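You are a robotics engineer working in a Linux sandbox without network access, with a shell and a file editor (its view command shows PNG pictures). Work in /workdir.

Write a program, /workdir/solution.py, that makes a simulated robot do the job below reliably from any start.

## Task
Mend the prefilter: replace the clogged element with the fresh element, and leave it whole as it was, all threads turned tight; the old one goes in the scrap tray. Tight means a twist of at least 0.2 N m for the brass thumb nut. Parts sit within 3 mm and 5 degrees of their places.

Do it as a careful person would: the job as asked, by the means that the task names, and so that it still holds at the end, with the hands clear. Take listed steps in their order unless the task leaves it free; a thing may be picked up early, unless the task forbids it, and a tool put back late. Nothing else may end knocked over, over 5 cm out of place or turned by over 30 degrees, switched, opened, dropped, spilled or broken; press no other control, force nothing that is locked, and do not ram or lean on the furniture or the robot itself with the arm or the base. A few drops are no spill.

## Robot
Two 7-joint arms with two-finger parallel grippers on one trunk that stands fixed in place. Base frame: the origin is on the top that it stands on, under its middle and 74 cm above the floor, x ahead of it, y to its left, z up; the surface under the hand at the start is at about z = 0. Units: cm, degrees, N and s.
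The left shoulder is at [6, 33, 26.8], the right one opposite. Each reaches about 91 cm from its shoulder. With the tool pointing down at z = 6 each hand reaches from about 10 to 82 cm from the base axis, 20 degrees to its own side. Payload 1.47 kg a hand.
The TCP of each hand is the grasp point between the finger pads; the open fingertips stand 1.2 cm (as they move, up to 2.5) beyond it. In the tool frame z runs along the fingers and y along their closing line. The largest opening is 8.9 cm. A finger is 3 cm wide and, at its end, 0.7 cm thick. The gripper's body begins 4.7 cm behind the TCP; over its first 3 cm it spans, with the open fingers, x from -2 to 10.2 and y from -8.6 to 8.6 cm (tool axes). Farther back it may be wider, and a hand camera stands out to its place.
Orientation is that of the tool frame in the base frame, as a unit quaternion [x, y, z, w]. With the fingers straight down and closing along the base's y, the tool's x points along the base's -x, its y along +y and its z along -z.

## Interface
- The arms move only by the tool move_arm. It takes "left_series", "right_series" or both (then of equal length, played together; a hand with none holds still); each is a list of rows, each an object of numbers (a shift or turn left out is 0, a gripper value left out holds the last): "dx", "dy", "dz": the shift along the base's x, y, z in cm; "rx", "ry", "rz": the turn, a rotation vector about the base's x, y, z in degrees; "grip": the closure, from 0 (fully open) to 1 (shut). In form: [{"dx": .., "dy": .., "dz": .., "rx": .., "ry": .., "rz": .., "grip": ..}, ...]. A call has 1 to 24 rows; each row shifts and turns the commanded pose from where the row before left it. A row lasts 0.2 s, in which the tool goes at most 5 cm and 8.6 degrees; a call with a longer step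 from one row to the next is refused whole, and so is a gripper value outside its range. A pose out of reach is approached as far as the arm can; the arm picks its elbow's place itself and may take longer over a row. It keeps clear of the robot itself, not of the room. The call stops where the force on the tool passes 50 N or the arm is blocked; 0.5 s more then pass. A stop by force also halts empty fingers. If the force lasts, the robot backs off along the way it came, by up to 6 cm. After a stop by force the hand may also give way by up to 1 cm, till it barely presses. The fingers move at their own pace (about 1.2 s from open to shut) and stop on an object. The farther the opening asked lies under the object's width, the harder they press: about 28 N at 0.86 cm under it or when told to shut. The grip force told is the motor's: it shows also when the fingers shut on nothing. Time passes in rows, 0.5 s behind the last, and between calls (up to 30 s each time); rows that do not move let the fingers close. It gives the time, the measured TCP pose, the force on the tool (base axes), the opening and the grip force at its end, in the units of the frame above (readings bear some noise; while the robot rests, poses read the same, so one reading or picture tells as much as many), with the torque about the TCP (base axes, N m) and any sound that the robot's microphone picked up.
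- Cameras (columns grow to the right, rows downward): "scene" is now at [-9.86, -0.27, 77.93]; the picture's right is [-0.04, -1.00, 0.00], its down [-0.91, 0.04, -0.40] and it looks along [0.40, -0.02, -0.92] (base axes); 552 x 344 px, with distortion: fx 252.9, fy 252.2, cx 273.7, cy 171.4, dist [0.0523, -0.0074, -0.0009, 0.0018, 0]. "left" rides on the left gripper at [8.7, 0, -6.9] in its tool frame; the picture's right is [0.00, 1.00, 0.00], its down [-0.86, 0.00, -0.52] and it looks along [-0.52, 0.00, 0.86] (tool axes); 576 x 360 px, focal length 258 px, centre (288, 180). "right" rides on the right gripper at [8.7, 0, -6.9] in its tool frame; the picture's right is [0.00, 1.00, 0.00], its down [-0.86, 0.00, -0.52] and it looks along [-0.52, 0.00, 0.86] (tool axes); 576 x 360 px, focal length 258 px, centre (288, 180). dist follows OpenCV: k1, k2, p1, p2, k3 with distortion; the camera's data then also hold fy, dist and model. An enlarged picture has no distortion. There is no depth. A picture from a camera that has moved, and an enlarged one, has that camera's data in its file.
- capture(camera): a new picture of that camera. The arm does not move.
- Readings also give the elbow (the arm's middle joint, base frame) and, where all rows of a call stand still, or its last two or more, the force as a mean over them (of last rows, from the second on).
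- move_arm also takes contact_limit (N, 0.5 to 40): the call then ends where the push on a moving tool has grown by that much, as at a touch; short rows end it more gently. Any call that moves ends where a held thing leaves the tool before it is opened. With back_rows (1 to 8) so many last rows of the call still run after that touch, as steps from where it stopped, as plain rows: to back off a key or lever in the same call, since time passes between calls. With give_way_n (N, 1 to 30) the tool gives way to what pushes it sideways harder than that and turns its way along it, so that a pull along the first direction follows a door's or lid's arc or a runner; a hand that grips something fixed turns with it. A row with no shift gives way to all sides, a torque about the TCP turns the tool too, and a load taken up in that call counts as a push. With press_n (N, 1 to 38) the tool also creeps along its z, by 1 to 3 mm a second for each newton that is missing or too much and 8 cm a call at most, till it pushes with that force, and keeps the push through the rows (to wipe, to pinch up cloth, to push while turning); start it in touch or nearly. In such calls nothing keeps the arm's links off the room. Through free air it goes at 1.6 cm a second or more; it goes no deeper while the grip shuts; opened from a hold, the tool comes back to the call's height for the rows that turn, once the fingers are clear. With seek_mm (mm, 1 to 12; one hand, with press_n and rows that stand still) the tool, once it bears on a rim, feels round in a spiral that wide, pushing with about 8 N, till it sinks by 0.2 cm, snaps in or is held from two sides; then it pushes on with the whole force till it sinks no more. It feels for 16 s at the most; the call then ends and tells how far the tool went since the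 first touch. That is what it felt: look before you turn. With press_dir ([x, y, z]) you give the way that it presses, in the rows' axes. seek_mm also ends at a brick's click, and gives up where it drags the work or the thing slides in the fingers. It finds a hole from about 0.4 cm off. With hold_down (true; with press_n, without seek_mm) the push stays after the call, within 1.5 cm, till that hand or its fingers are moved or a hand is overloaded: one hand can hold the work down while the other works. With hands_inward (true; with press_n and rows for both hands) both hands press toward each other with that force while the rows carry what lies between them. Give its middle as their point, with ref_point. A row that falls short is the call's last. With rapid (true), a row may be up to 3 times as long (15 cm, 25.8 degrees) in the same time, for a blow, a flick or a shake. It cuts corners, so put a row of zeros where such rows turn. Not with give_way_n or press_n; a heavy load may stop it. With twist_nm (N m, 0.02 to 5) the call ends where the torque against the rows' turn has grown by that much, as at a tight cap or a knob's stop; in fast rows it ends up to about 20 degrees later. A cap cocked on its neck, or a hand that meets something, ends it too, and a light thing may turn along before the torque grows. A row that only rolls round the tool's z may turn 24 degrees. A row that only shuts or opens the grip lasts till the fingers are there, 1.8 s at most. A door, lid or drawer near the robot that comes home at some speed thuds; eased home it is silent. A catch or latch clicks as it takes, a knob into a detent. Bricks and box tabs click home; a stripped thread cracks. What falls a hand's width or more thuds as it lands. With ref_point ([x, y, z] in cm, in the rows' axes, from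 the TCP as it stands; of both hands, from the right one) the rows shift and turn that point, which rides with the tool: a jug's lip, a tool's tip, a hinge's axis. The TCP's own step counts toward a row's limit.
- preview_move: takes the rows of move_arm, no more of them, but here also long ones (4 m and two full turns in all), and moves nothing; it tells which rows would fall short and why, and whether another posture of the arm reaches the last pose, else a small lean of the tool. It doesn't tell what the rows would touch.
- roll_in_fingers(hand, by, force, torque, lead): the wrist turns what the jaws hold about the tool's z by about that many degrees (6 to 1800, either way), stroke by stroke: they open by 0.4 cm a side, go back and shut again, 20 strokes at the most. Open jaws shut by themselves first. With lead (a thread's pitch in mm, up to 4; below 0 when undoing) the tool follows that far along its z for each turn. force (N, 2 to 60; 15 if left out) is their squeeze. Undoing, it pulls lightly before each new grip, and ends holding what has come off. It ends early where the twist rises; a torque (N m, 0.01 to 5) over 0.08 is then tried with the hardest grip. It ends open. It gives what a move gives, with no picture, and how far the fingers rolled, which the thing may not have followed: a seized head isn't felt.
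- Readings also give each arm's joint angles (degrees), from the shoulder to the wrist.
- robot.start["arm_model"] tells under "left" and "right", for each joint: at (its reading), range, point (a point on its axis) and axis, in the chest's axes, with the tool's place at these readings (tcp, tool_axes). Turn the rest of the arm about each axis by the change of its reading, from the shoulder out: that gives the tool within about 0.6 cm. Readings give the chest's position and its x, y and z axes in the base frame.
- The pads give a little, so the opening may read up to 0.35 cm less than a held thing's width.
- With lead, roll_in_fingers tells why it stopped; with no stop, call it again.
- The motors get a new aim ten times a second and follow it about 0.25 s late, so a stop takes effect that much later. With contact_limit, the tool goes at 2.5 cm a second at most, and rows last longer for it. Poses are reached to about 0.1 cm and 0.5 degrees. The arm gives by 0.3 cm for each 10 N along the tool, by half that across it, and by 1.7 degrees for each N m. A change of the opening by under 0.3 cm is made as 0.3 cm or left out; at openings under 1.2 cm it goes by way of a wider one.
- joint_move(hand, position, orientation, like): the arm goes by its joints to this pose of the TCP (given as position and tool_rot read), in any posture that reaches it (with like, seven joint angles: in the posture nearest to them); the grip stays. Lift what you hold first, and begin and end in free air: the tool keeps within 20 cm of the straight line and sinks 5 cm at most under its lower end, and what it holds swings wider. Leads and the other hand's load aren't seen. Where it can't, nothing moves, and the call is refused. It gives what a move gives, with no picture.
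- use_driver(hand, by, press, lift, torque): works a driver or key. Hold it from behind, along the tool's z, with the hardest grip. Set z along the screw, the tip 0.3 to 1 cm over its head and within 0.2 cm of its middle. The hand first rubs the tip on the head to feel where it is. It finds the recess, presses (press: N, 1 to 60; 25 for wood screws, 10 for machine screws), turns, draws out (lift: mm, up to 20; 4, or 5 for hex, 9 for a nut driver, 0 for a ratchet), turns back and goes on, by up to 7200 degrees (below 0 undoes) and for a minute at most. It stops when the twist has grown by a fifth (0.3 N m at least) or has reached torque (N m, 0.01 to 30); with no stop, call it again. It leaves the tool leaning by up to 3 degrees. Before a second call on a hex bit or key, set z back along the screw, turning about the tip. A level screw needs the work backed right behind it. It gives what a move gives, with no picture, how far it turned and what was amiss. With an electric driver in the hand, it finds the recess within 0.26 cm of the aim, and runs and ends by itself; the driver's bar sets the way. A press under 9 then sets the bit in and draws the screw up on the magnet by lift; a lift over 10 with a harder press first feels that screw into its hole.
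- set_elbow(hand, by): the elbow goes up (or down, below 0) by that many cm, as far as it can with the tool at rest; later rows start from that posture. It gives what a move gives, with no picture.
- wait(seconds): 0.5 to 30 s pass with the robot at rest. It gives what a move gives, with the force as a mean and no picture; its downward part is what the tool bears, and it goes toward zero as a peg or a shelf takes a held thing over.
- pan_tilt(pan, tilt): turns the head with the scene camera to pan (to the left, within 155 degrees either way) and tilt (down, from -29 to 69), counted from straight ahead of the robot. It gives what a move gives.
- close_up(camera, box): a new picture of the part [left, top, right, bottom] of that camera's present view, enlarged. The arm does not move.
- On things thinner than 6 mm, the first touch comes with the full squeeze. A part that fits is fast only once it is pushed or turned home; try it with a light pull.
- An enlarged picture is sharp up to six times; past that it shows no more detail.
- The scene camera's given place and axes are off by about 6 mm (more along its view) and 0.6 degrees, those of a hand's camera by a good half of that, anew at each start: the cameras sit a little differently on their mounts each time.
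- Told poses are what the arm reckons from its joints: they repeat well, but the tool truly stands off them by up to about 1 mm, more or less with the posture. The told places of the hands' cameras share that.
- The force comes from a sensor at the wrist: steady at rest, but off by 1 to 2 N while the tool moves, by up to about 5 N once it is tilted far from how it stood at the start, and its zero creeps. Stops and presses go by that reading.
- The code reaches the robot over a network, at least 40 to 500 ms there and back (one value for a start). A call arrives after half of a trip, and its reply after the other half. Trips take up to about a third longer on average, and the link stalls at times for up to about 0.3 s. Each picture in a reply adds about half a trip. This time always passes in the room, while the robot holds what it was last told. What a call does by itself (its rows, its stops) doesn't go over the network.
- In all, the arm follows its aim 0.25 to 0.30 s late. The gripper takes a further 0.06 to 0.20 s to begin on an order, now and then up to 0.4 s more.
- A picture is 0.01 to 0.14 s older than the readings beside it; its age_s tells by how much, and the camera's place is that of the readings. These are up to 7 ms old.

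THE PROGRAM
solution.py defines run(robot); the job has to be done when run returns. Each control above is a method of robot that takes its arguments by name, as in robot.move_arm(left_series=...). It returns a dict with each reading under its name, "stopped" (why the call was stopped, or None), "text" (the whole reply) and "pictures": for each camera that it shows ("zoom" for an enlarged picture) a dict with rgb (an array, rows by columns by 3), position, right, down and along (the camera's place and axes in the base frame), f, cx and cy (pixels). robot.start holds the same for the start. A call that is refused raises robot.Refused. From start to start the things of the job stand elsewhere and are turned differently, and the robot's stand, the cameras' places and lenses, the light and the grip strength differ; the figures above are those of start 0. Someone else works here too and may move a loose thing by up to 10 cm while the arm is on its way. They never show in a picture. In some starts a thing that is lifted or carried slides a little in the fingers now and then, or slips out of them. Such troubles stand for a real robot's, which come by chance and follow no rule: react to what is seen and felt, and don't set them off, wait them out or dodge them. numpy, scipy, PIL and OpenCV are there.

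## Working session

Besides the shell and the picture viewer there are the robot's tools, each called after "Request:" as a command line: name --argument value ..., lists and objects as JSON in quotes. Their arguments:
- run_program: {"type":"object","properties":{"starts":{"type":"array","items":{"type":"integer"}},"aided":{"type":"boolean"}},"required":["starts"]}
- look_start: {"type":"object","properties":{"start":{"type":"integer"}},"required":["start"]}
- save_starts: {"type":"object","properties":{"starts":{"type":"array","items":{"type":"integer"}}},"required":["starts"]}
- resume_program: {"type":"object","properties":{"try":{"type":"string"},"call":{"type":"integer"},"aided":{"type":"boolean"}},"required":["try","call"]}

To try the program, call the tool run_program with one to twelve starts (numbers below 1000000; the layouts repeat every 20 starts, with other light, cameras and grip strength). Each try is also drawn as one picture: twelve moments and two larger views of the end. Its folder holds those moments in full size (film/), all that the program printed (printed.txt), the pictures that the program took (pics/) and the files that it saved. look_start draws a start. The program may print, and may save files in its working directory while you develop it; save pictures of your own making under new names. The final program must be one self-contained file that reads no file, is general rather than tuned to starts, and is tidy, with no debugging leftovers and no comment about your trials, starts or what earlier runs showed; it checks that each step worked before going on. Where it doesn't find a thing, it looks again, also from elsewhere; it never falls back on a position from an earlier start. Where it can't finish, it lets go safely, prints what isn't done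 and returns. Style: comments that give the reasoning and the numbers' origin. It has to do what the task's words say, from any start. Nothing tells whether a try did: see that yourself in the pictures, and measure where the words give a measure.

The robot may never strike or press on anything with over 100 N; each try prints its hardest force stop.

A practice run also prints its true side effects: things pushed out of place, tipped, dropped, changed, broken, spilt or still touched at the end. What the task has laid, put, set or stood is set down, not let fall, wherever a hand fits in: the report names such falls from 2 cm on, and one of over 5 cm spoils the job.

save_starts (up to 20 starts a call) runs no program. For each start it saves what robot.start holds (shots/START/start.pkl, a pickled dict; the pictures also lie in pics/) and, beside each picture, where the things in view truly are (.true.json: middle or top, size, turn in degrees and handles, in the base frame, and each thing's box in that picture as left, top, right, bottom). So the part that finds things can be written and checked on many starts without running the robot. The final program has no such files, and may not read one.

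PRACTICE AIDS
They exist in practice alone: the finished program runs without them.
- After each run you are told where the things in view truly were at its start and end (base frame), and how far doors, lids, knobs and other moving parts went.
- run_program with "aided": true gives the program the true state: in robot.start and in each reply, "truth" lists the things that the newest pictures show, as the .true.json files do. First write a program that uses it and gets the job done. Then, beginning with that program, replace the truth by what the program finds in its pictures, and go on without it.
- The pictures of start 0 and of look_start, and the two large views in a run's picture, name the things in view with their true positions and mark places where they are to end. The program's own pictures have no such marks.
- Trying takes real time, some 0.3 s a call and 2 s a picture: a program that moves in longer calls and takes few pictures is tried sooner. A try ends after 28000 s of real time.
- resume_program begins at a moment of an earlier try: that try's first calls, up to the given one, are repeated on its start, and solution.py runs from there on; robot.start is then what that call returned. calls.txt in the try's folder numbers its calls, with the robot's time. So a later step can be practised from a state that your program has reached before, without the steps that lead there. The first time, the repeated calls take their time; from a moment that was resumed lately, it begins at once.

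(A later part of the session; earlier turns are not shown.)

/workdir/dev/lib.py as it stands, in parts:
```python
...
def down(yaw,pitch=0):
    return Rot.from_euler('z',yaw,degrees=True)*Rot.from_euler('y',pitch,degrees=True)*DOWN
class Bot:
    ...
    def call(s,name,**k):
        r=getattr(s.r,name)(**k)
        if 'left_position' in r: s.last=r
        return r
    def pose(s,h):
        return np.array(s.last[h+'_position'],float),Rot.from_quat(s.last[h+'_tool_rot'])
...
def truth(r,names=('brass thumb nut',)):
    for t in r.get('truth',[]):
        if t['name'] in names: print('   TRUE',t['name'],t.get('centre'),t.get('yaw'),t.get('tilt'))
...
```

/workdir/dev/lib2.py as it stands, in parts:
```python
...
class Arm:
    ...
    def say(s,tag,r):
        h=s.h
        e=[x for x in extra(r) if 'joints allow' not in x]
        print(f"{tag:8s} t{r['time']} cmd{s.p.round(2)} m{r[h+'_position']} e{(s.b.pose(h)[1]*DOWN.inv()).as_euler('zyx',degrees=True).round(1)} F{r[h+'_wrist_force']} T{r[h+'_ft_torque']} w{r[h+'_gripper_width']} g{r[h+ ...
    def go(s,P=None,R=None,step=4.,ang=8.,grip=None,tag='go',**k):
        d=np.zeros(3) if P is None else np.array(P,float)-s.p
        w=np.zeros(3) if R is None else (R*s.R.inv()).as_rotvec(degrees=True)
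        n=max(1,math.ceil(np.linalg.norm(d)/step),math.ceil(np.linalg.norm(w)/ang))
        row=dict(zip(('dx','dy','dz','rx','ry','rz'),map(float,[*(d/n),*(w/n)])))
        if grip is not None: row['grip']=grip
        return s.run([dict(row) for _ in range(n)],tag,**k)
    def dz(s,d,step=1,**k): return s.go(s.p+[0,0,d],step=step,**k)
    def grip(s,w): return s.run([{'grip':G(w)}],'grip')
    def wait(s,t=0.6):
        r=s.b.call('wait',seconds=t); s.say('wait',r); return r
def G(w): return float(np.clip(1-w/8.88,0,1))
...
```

View /workdir/pics/m.png

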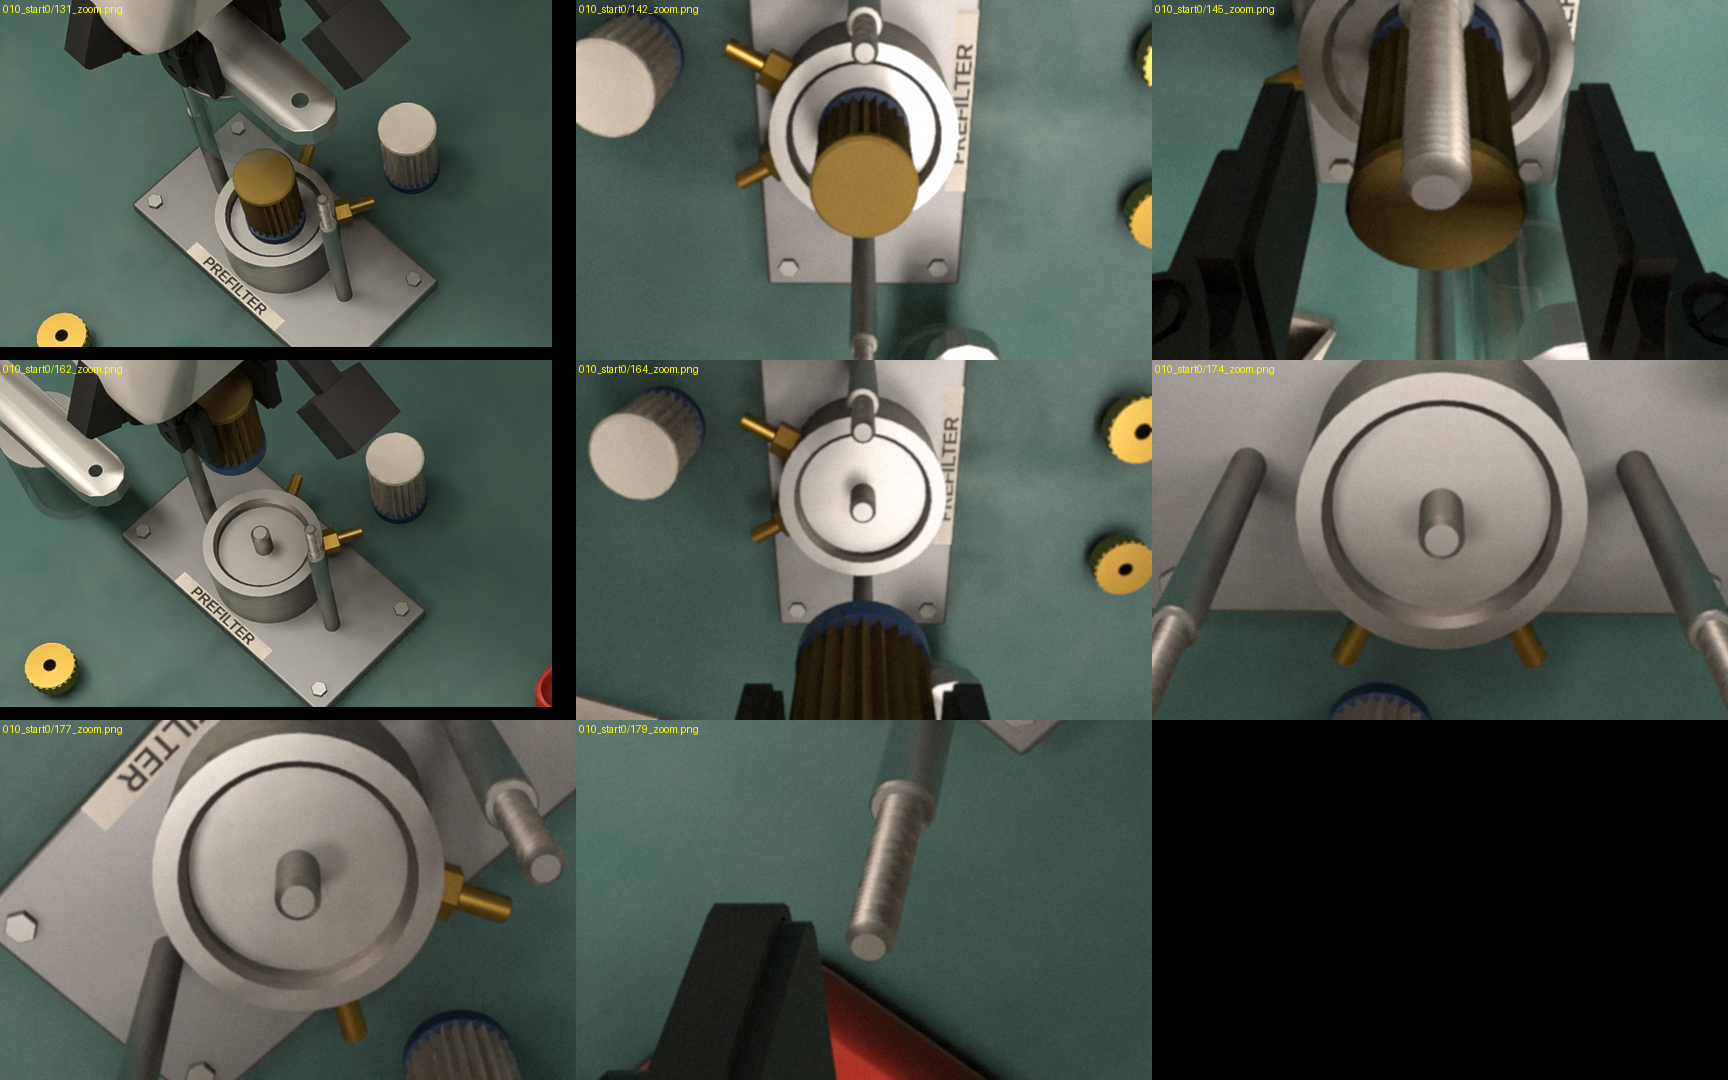

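```bash
cd /workdir; ls runs/010_start0/film; cat runs/010_start0/pics/17[0-4]*.json 2>/dev/null | head -5
```

```text
00_0s.png
01_21s.png
02_45s.png
03_73s.png
04_91s.png
05_114s.png
06_151s.png
07_183s.png
08_217s.png
09_256s.png
10_309s.png
11_351s.png
{"position": [20.29, 16.12, 26.78], "right": [0.7021, 0.712, -0.0046], "down": [0.6072, -0.5953, 0.5262], "along": [0.372, -0.3723, -0.8503], "f": 258.4, "cx": 288.0, "cy": 180.0, "age_s": 0.054}{"position": [20.29, 16.11, 26.77], "right": [0.702, 0.7122, -0.0048], "down": [0.6075, -0.5953, 0.5259], "along": [0.3718, -0.3721, -0.8505], "f": 1063.1, "cx": 275.7, "cy": 356.9, "age_s": 0.042}
```

View /workdir/runs/010_start0/film.png

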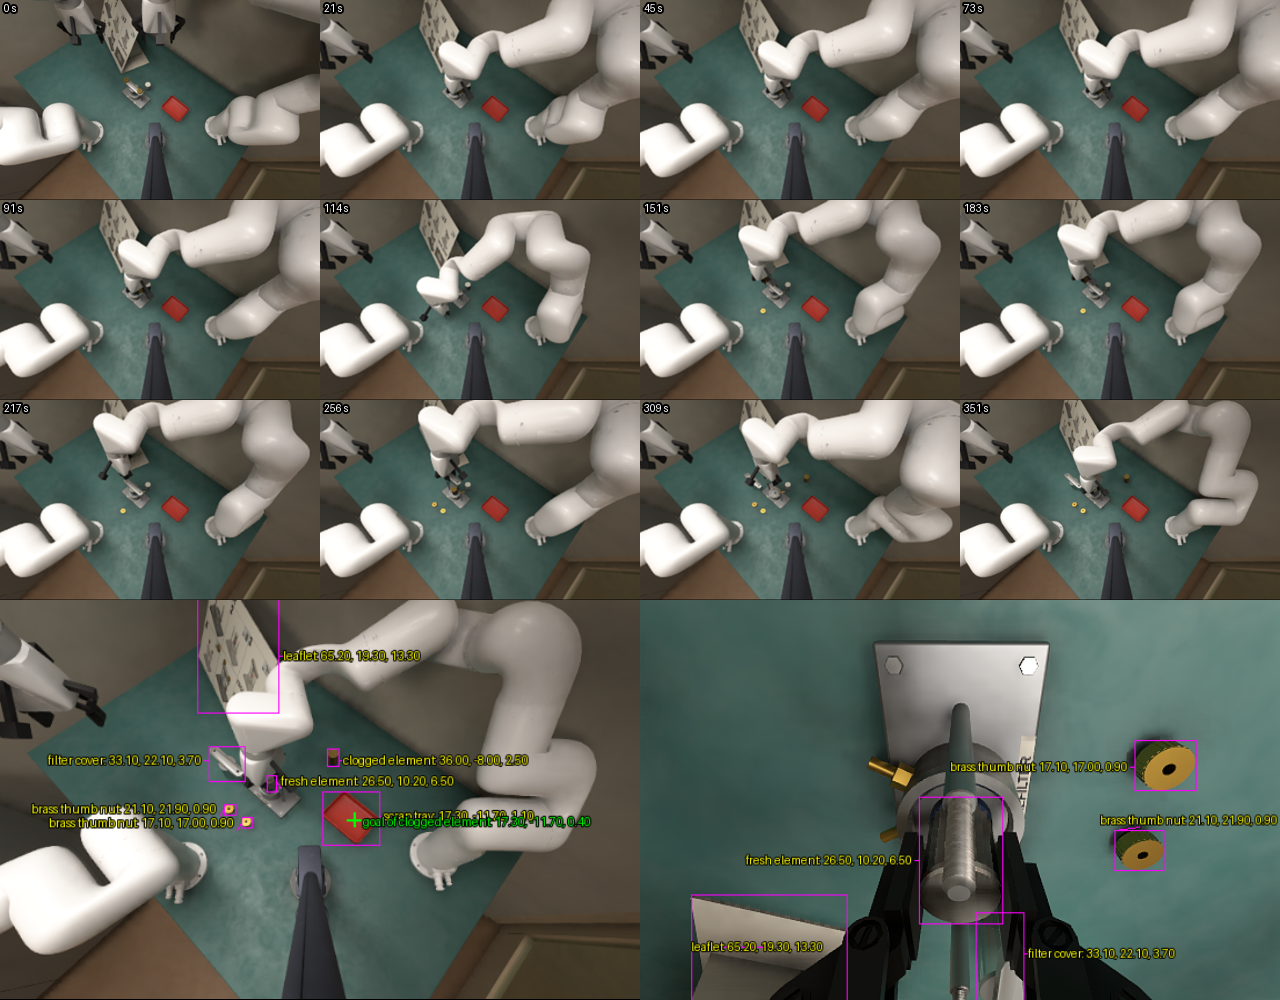

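```bash
cd /workdir; cat > ortho.py <<'E'
import pickle,cv2,numpy as np,sys
def proj(p,P):
    d=P-p['position']; z=d@p['along']; x=d@p['right']/z; y=d@p['down']/z
    if 'dist' in p:
        k1,k2,p1,p2,k3=p['dist']; r2=x*x+y*y; g=1+k1*r2+k2*r2*r2+k3*r2**3
        x,y=x*g+2*p1*x*y+p2*(r2+2*x*x), y*g+p1*(r2+2*y*y)+2*p2*x*y
    return p['cx']+p['f']*x, p['cy']+p.get('fy',p['f'])*y
if __name__=='__main__':
    ims=[]
    for s in (0,5,10,16,12,13):
        p=pickle.load(open(f'shots/{s}/start.pkl','rb'))['pictures']['scene']
        X,Y=np.meshgrid(np.arange(95,-25,-0.2),np.arange(70,-70,-0.2),indexing='ij')
        u,v=proj(p,np.stack([X,Y,0*X],-1))
        im=cv2.remap(p['rgb'],u.astype('f4'),v.astype('f4'),cv2.INTER_CUBIC)
        for x in range(-20,95,10): cv2.line(im,(0,(95-x)*5),(700,(95-x)*5),(90,90,90),1); cv2.putText(im,str(x),(0,(95-x)*5),0,.4,(255,255,0))
        for y in range(-60,70,10): cv2.line(im,((70-y)*5,0),((70-y)*5,600),(90,90,90),1); cv2.putText(im,str(y),((70-y)*5,10),0,.4,(255,255,0))
        ims.append(im)
    cv2.imwrite('pics/m.png',np.vstack([np.hstack(ims[:3]),np.hstack(ims[3:])])[...,::-1])
E
python3 ortho.py
```

```text
(no output)
```

View /workdir/pics/m.png

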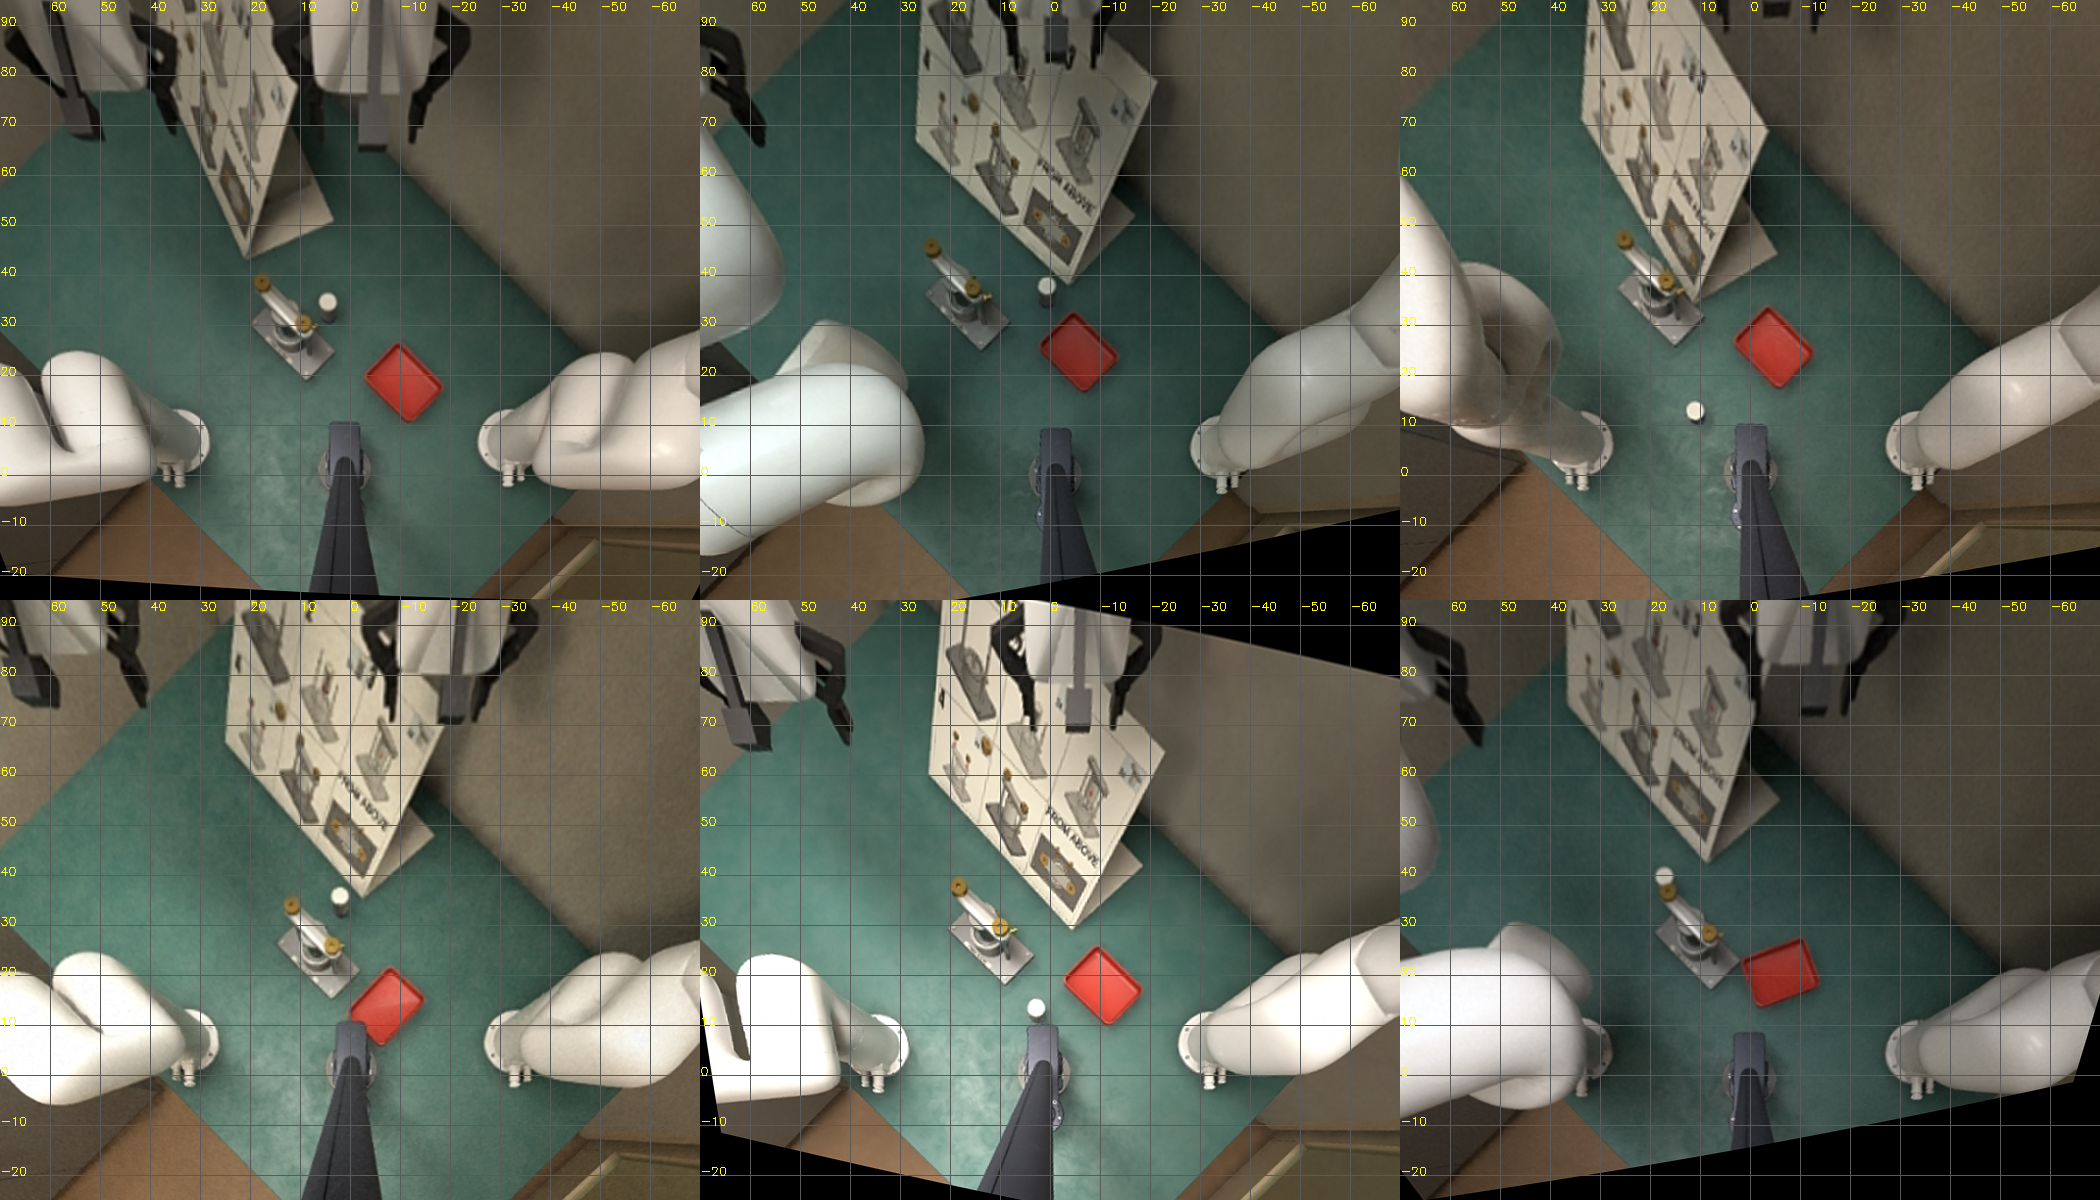

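```bash
cd /workdir; tail -2 runs/010_start0/calls.txt; python3 - <<'E'
s=open('dev/lib2.py').read()
s=s.replace("""g{r[h+'_finger_force']}",""","""g{r[h+'_finger_force']} J{np.round(r[h+'_joint angles']).astype(int)} E{np.round(r[h+'_elbow']).astype(int)}",""")
s=s.replace("if 'joints allow' not in x","if 'joints allow' not in x and 'stops so far' not in x")
open('dev/lib2.py','w').write(s)
E
cat > dev/e1.py <<'E'
def run(robot):
    b=Bot(robot); L=Arm(b,'left'); a=Arm(b,'right')
    N=[(23.1,6.85),(29.9,13.64)]; C=(26.5,10.245)
    a.dz(0.3); a.grip(5); a.dz(14,step=4)
    r=b.call('set_elbow',hand='right',by=20); a.say('elbow',r)
    a.p,a.R=b.pose('right')
    r=robot.preview_move(right_series=[dict(dx=-9,dy=-22),dict(dz=-17)]); print(r)
    a.go([33.0,22.08,22],down(45)); a.go([33.0,22.08,8.7],step=3); a.grip(0); a.dz(15,step=3)
    a.go([*C,23.7]); a.go([*C,16],step=2); a.wait()
    for i in range(20):
        r=a.dz(-0.2,tag='push')
        if r['right_wrist_force'][2]>8: break
    truth(robot.capture(camera='right'),('filter cover',))
    a.dz(0.2); a.grip(5); a.dz(8,step=4)
    a.go([17.05,17.0,20],down(-45)); a.go([17.05,17.0,3.0],step=4); a.grip(2.2); a.dz(15,step=4)
    a.go([*N[0],18],down(10)); a.go([*N[0],16],step=2)
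    for i in range(12):
        r=a.dz(-0.15,tag='push')
        if r['right_wrist_force'][2]>3: break
    truth(robot.capture(camera='right'))
    for i in range(16):
        r=a.run([dict(rz=-160/8,dz=-0.1*160/360/8)]*8,'cw',twist_nm=0.08)
        truth(robot.capture(camera='right'))
        if r['stopped']: break
        a.run([dict(grip=G(3.4))]+[dict(rz=160/7)]*7+[dict(grip=G(2.2))],'back')
E
cat dev/lib.py dev/lib2.py dev/e1.py > solution.py
```

```text
176 349.9 s capture
177 350.3 s capture
```

Request:
resume_program --try "runs/010_start0" --call 177 --aided true

```text
start 0: the program ran to its end; ended at 532 s after 103 calls; force stops 0; side effects: none; picture: runs/011_start0/film.png
truly, at the start (base frame, cm): fresh element middle [31.3, 3.0, 2.5], turned 113.0 degrees; filter cover middle [26.5, 10.2, 7.7], turned -135.0 degrees; brass thumb nut middle [29.9, 13.6, 12.3], turned -135.0 degrees; brass thumb nut middle [23.1, 6.9, 12.3], turned -135.0 degrees; clogged element middle [26.5, 10.2, 6.5], turned -135.0 degrees; scrap top [17.3, -11.7, 0.4], turned -135.0 degrees; leaflet middle [65.2, 19.3, 13.3], turned -156.0 degrees; scrap tray middle [17.3, -11.7, 1.1], turned -135.0 degrees
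truly, at the end (base frame, cm): fresh element middle [26.5, 10.2, 6.5], turned -157.0 degrees; filter cover middle [33.1, 22.1, 3.7], turned -135.0 degrees; brass thumb nut middle [21.1, 21.9, 0.9], turned -138.0 degrees; brass thumb nut middle [17.1, 17.0, 0.9], turned -138.0 degrees; clogged element middle [36.0, -8.0, 2.5], turned -135.0 degrees; scrap top [17.3, -11.7, 0.4], turned -135.0 degrees; scrap tray middle [17.3, -11.7, 1.1], turned -135.0 degrees; leaflet middle [65.2, 19.3, 13.3], turned -156.0 degrees
t504.1 cmd[22.69  7.8  17.08] m[22.66, 7.82, 17.04] e[47.5 -0.7  1.2] F[0.0, -0.4, 0.0] T[0.04, -0.01, 0.0] w2.2 g0.1 J[ 156  -25  -83  128  -30   57 -137] E[ 19 -33  54] ['hardest press of base, trunk or arm so far: 50 N']
cw       t506.8 cmd[22.69  7.8  17.03] m[22.68, 7.82, 16.99] e[-112.6    0.3   -1.4] F[0.5, -0.7, 0.1] T[0.1, 0.06, 0.01] w2.2 g0.1 J[138  -1 -70 127  -2  55   2] E[  8 -28  56] ['hardest press of base, trunk or arm so far: 50 N']
   TRUE brass thumb nut [21.1, 21.9, 0.9] -138.0 0
   TRUE brass thumb nut [17.1, 17.0, 0.9] -138.0 0
back     t511.1 cmd[22.69  7.8  17.03] m[22.68, 7.82, 17.04] e[47.7 -0.6  1.2] F[0.0, -0.3, -0.2] T[0.04, -0.02, 0.01] w2.2 g0.0 J[ 155  -24  -82  129  -29   57 -138] E[ 18 -33  54] ['hardest press of base, trunk or arm so far: 50 N']
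cw       t513.6 cmd[22.69  7.8  16.99] m[22.62, 7.86, 16.92] e[-112.6    0.3   -1.3] F[0.0, -0.6, 0.1] T[0.08, -0.02, 0.01] w2.2 g0.0 J[137  -1 -69 127  -2  54   2] E[  8 -29  56] ['hardest press of base, trunk or arm so far: 50 N']
   TRUE brass thumb nut [21.1, 21.9, 0.9] -138.0 0
   TRUE brass thumb nut [17.1, 17.0, 0.9] -138.0 0
back     t517.9 cmd[22.69  7.8  16.99] m[22.66, 7.88, 16.9] e[47.9 -0.6  1. ] F[0.2, -0.3, -0.1] T[0.03, 0.02, 0.0] w2.2 g0.1 J[ 156  -22  -83  128  -28   56 -139] E[ 18 -33  54] ['hardest press of base, trunk or arm so far: 50 N']
cw       t520.8 cmd[22.69  7.8  16.94] m[22.65, 7.86, 16.83] e[-112.3    0.2   -1.2] F[0.3, -0.3, 0.1] T[0.03, 0.03, 0.01] w2.2 g0.0 J[134  -1 -66 128  -1  54   1] E[  8 -28  56] ['hardest press of base, trunk or arm so far: 50 N']
   TRUE brass thumb nut [21.1, 21.9, 0.9] -138.0 0
   TRUE brass thumb nut [17.1, 17.0, 0.9] -138.0 0
back     t525.1 cmd[22.69  7.8  16.94] m[22.71, 7.8, 16.83] e[47.8 -0.5  1.1] F[-0.3, 0.0, -0.3] T[-0.01, -0.07, -0.01] w2.2 g0.1 J[ 155  -21  -83  129  -26   56 -140] E[ 17 -32  54] ['hardest press of base, trunk or arm so far: 50 N']
cw       t527.6 cmd[22.69  7.8  16.9 ] m[22.68, 7.85, 16.76] e[-112.4    0.3   -1.3] F[-0.5, -0.6, 0.0] T[0.09, -0.08, 0.01] w2.2 g0.2 J[132  -1 -64 127  -1  54   1] E[  8 -28  56] ['hardest press of base, trunk or arm so far: 50 N']
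   TRUE brass thumb nut [21.1, 21.9, 0.9] -138.0 0
   TRUE brass thumb nut [17.1, 17.0, 0.9] -138.0 0
back     t531.6 cmd[22.69  7.8  16.9 ] m[22.64, 7.85, 16.75] e[47.8 -0.6  1.2] F[-0.3, -0.2, 0.0] T[0.02, -0.06, 0.01] w2.2 g0.2 J[ 142   -7  -73  130   -9   51 -153] E[ 11 -30  56] ['hardest press of base, trunk or arm so far: 50 N']
```

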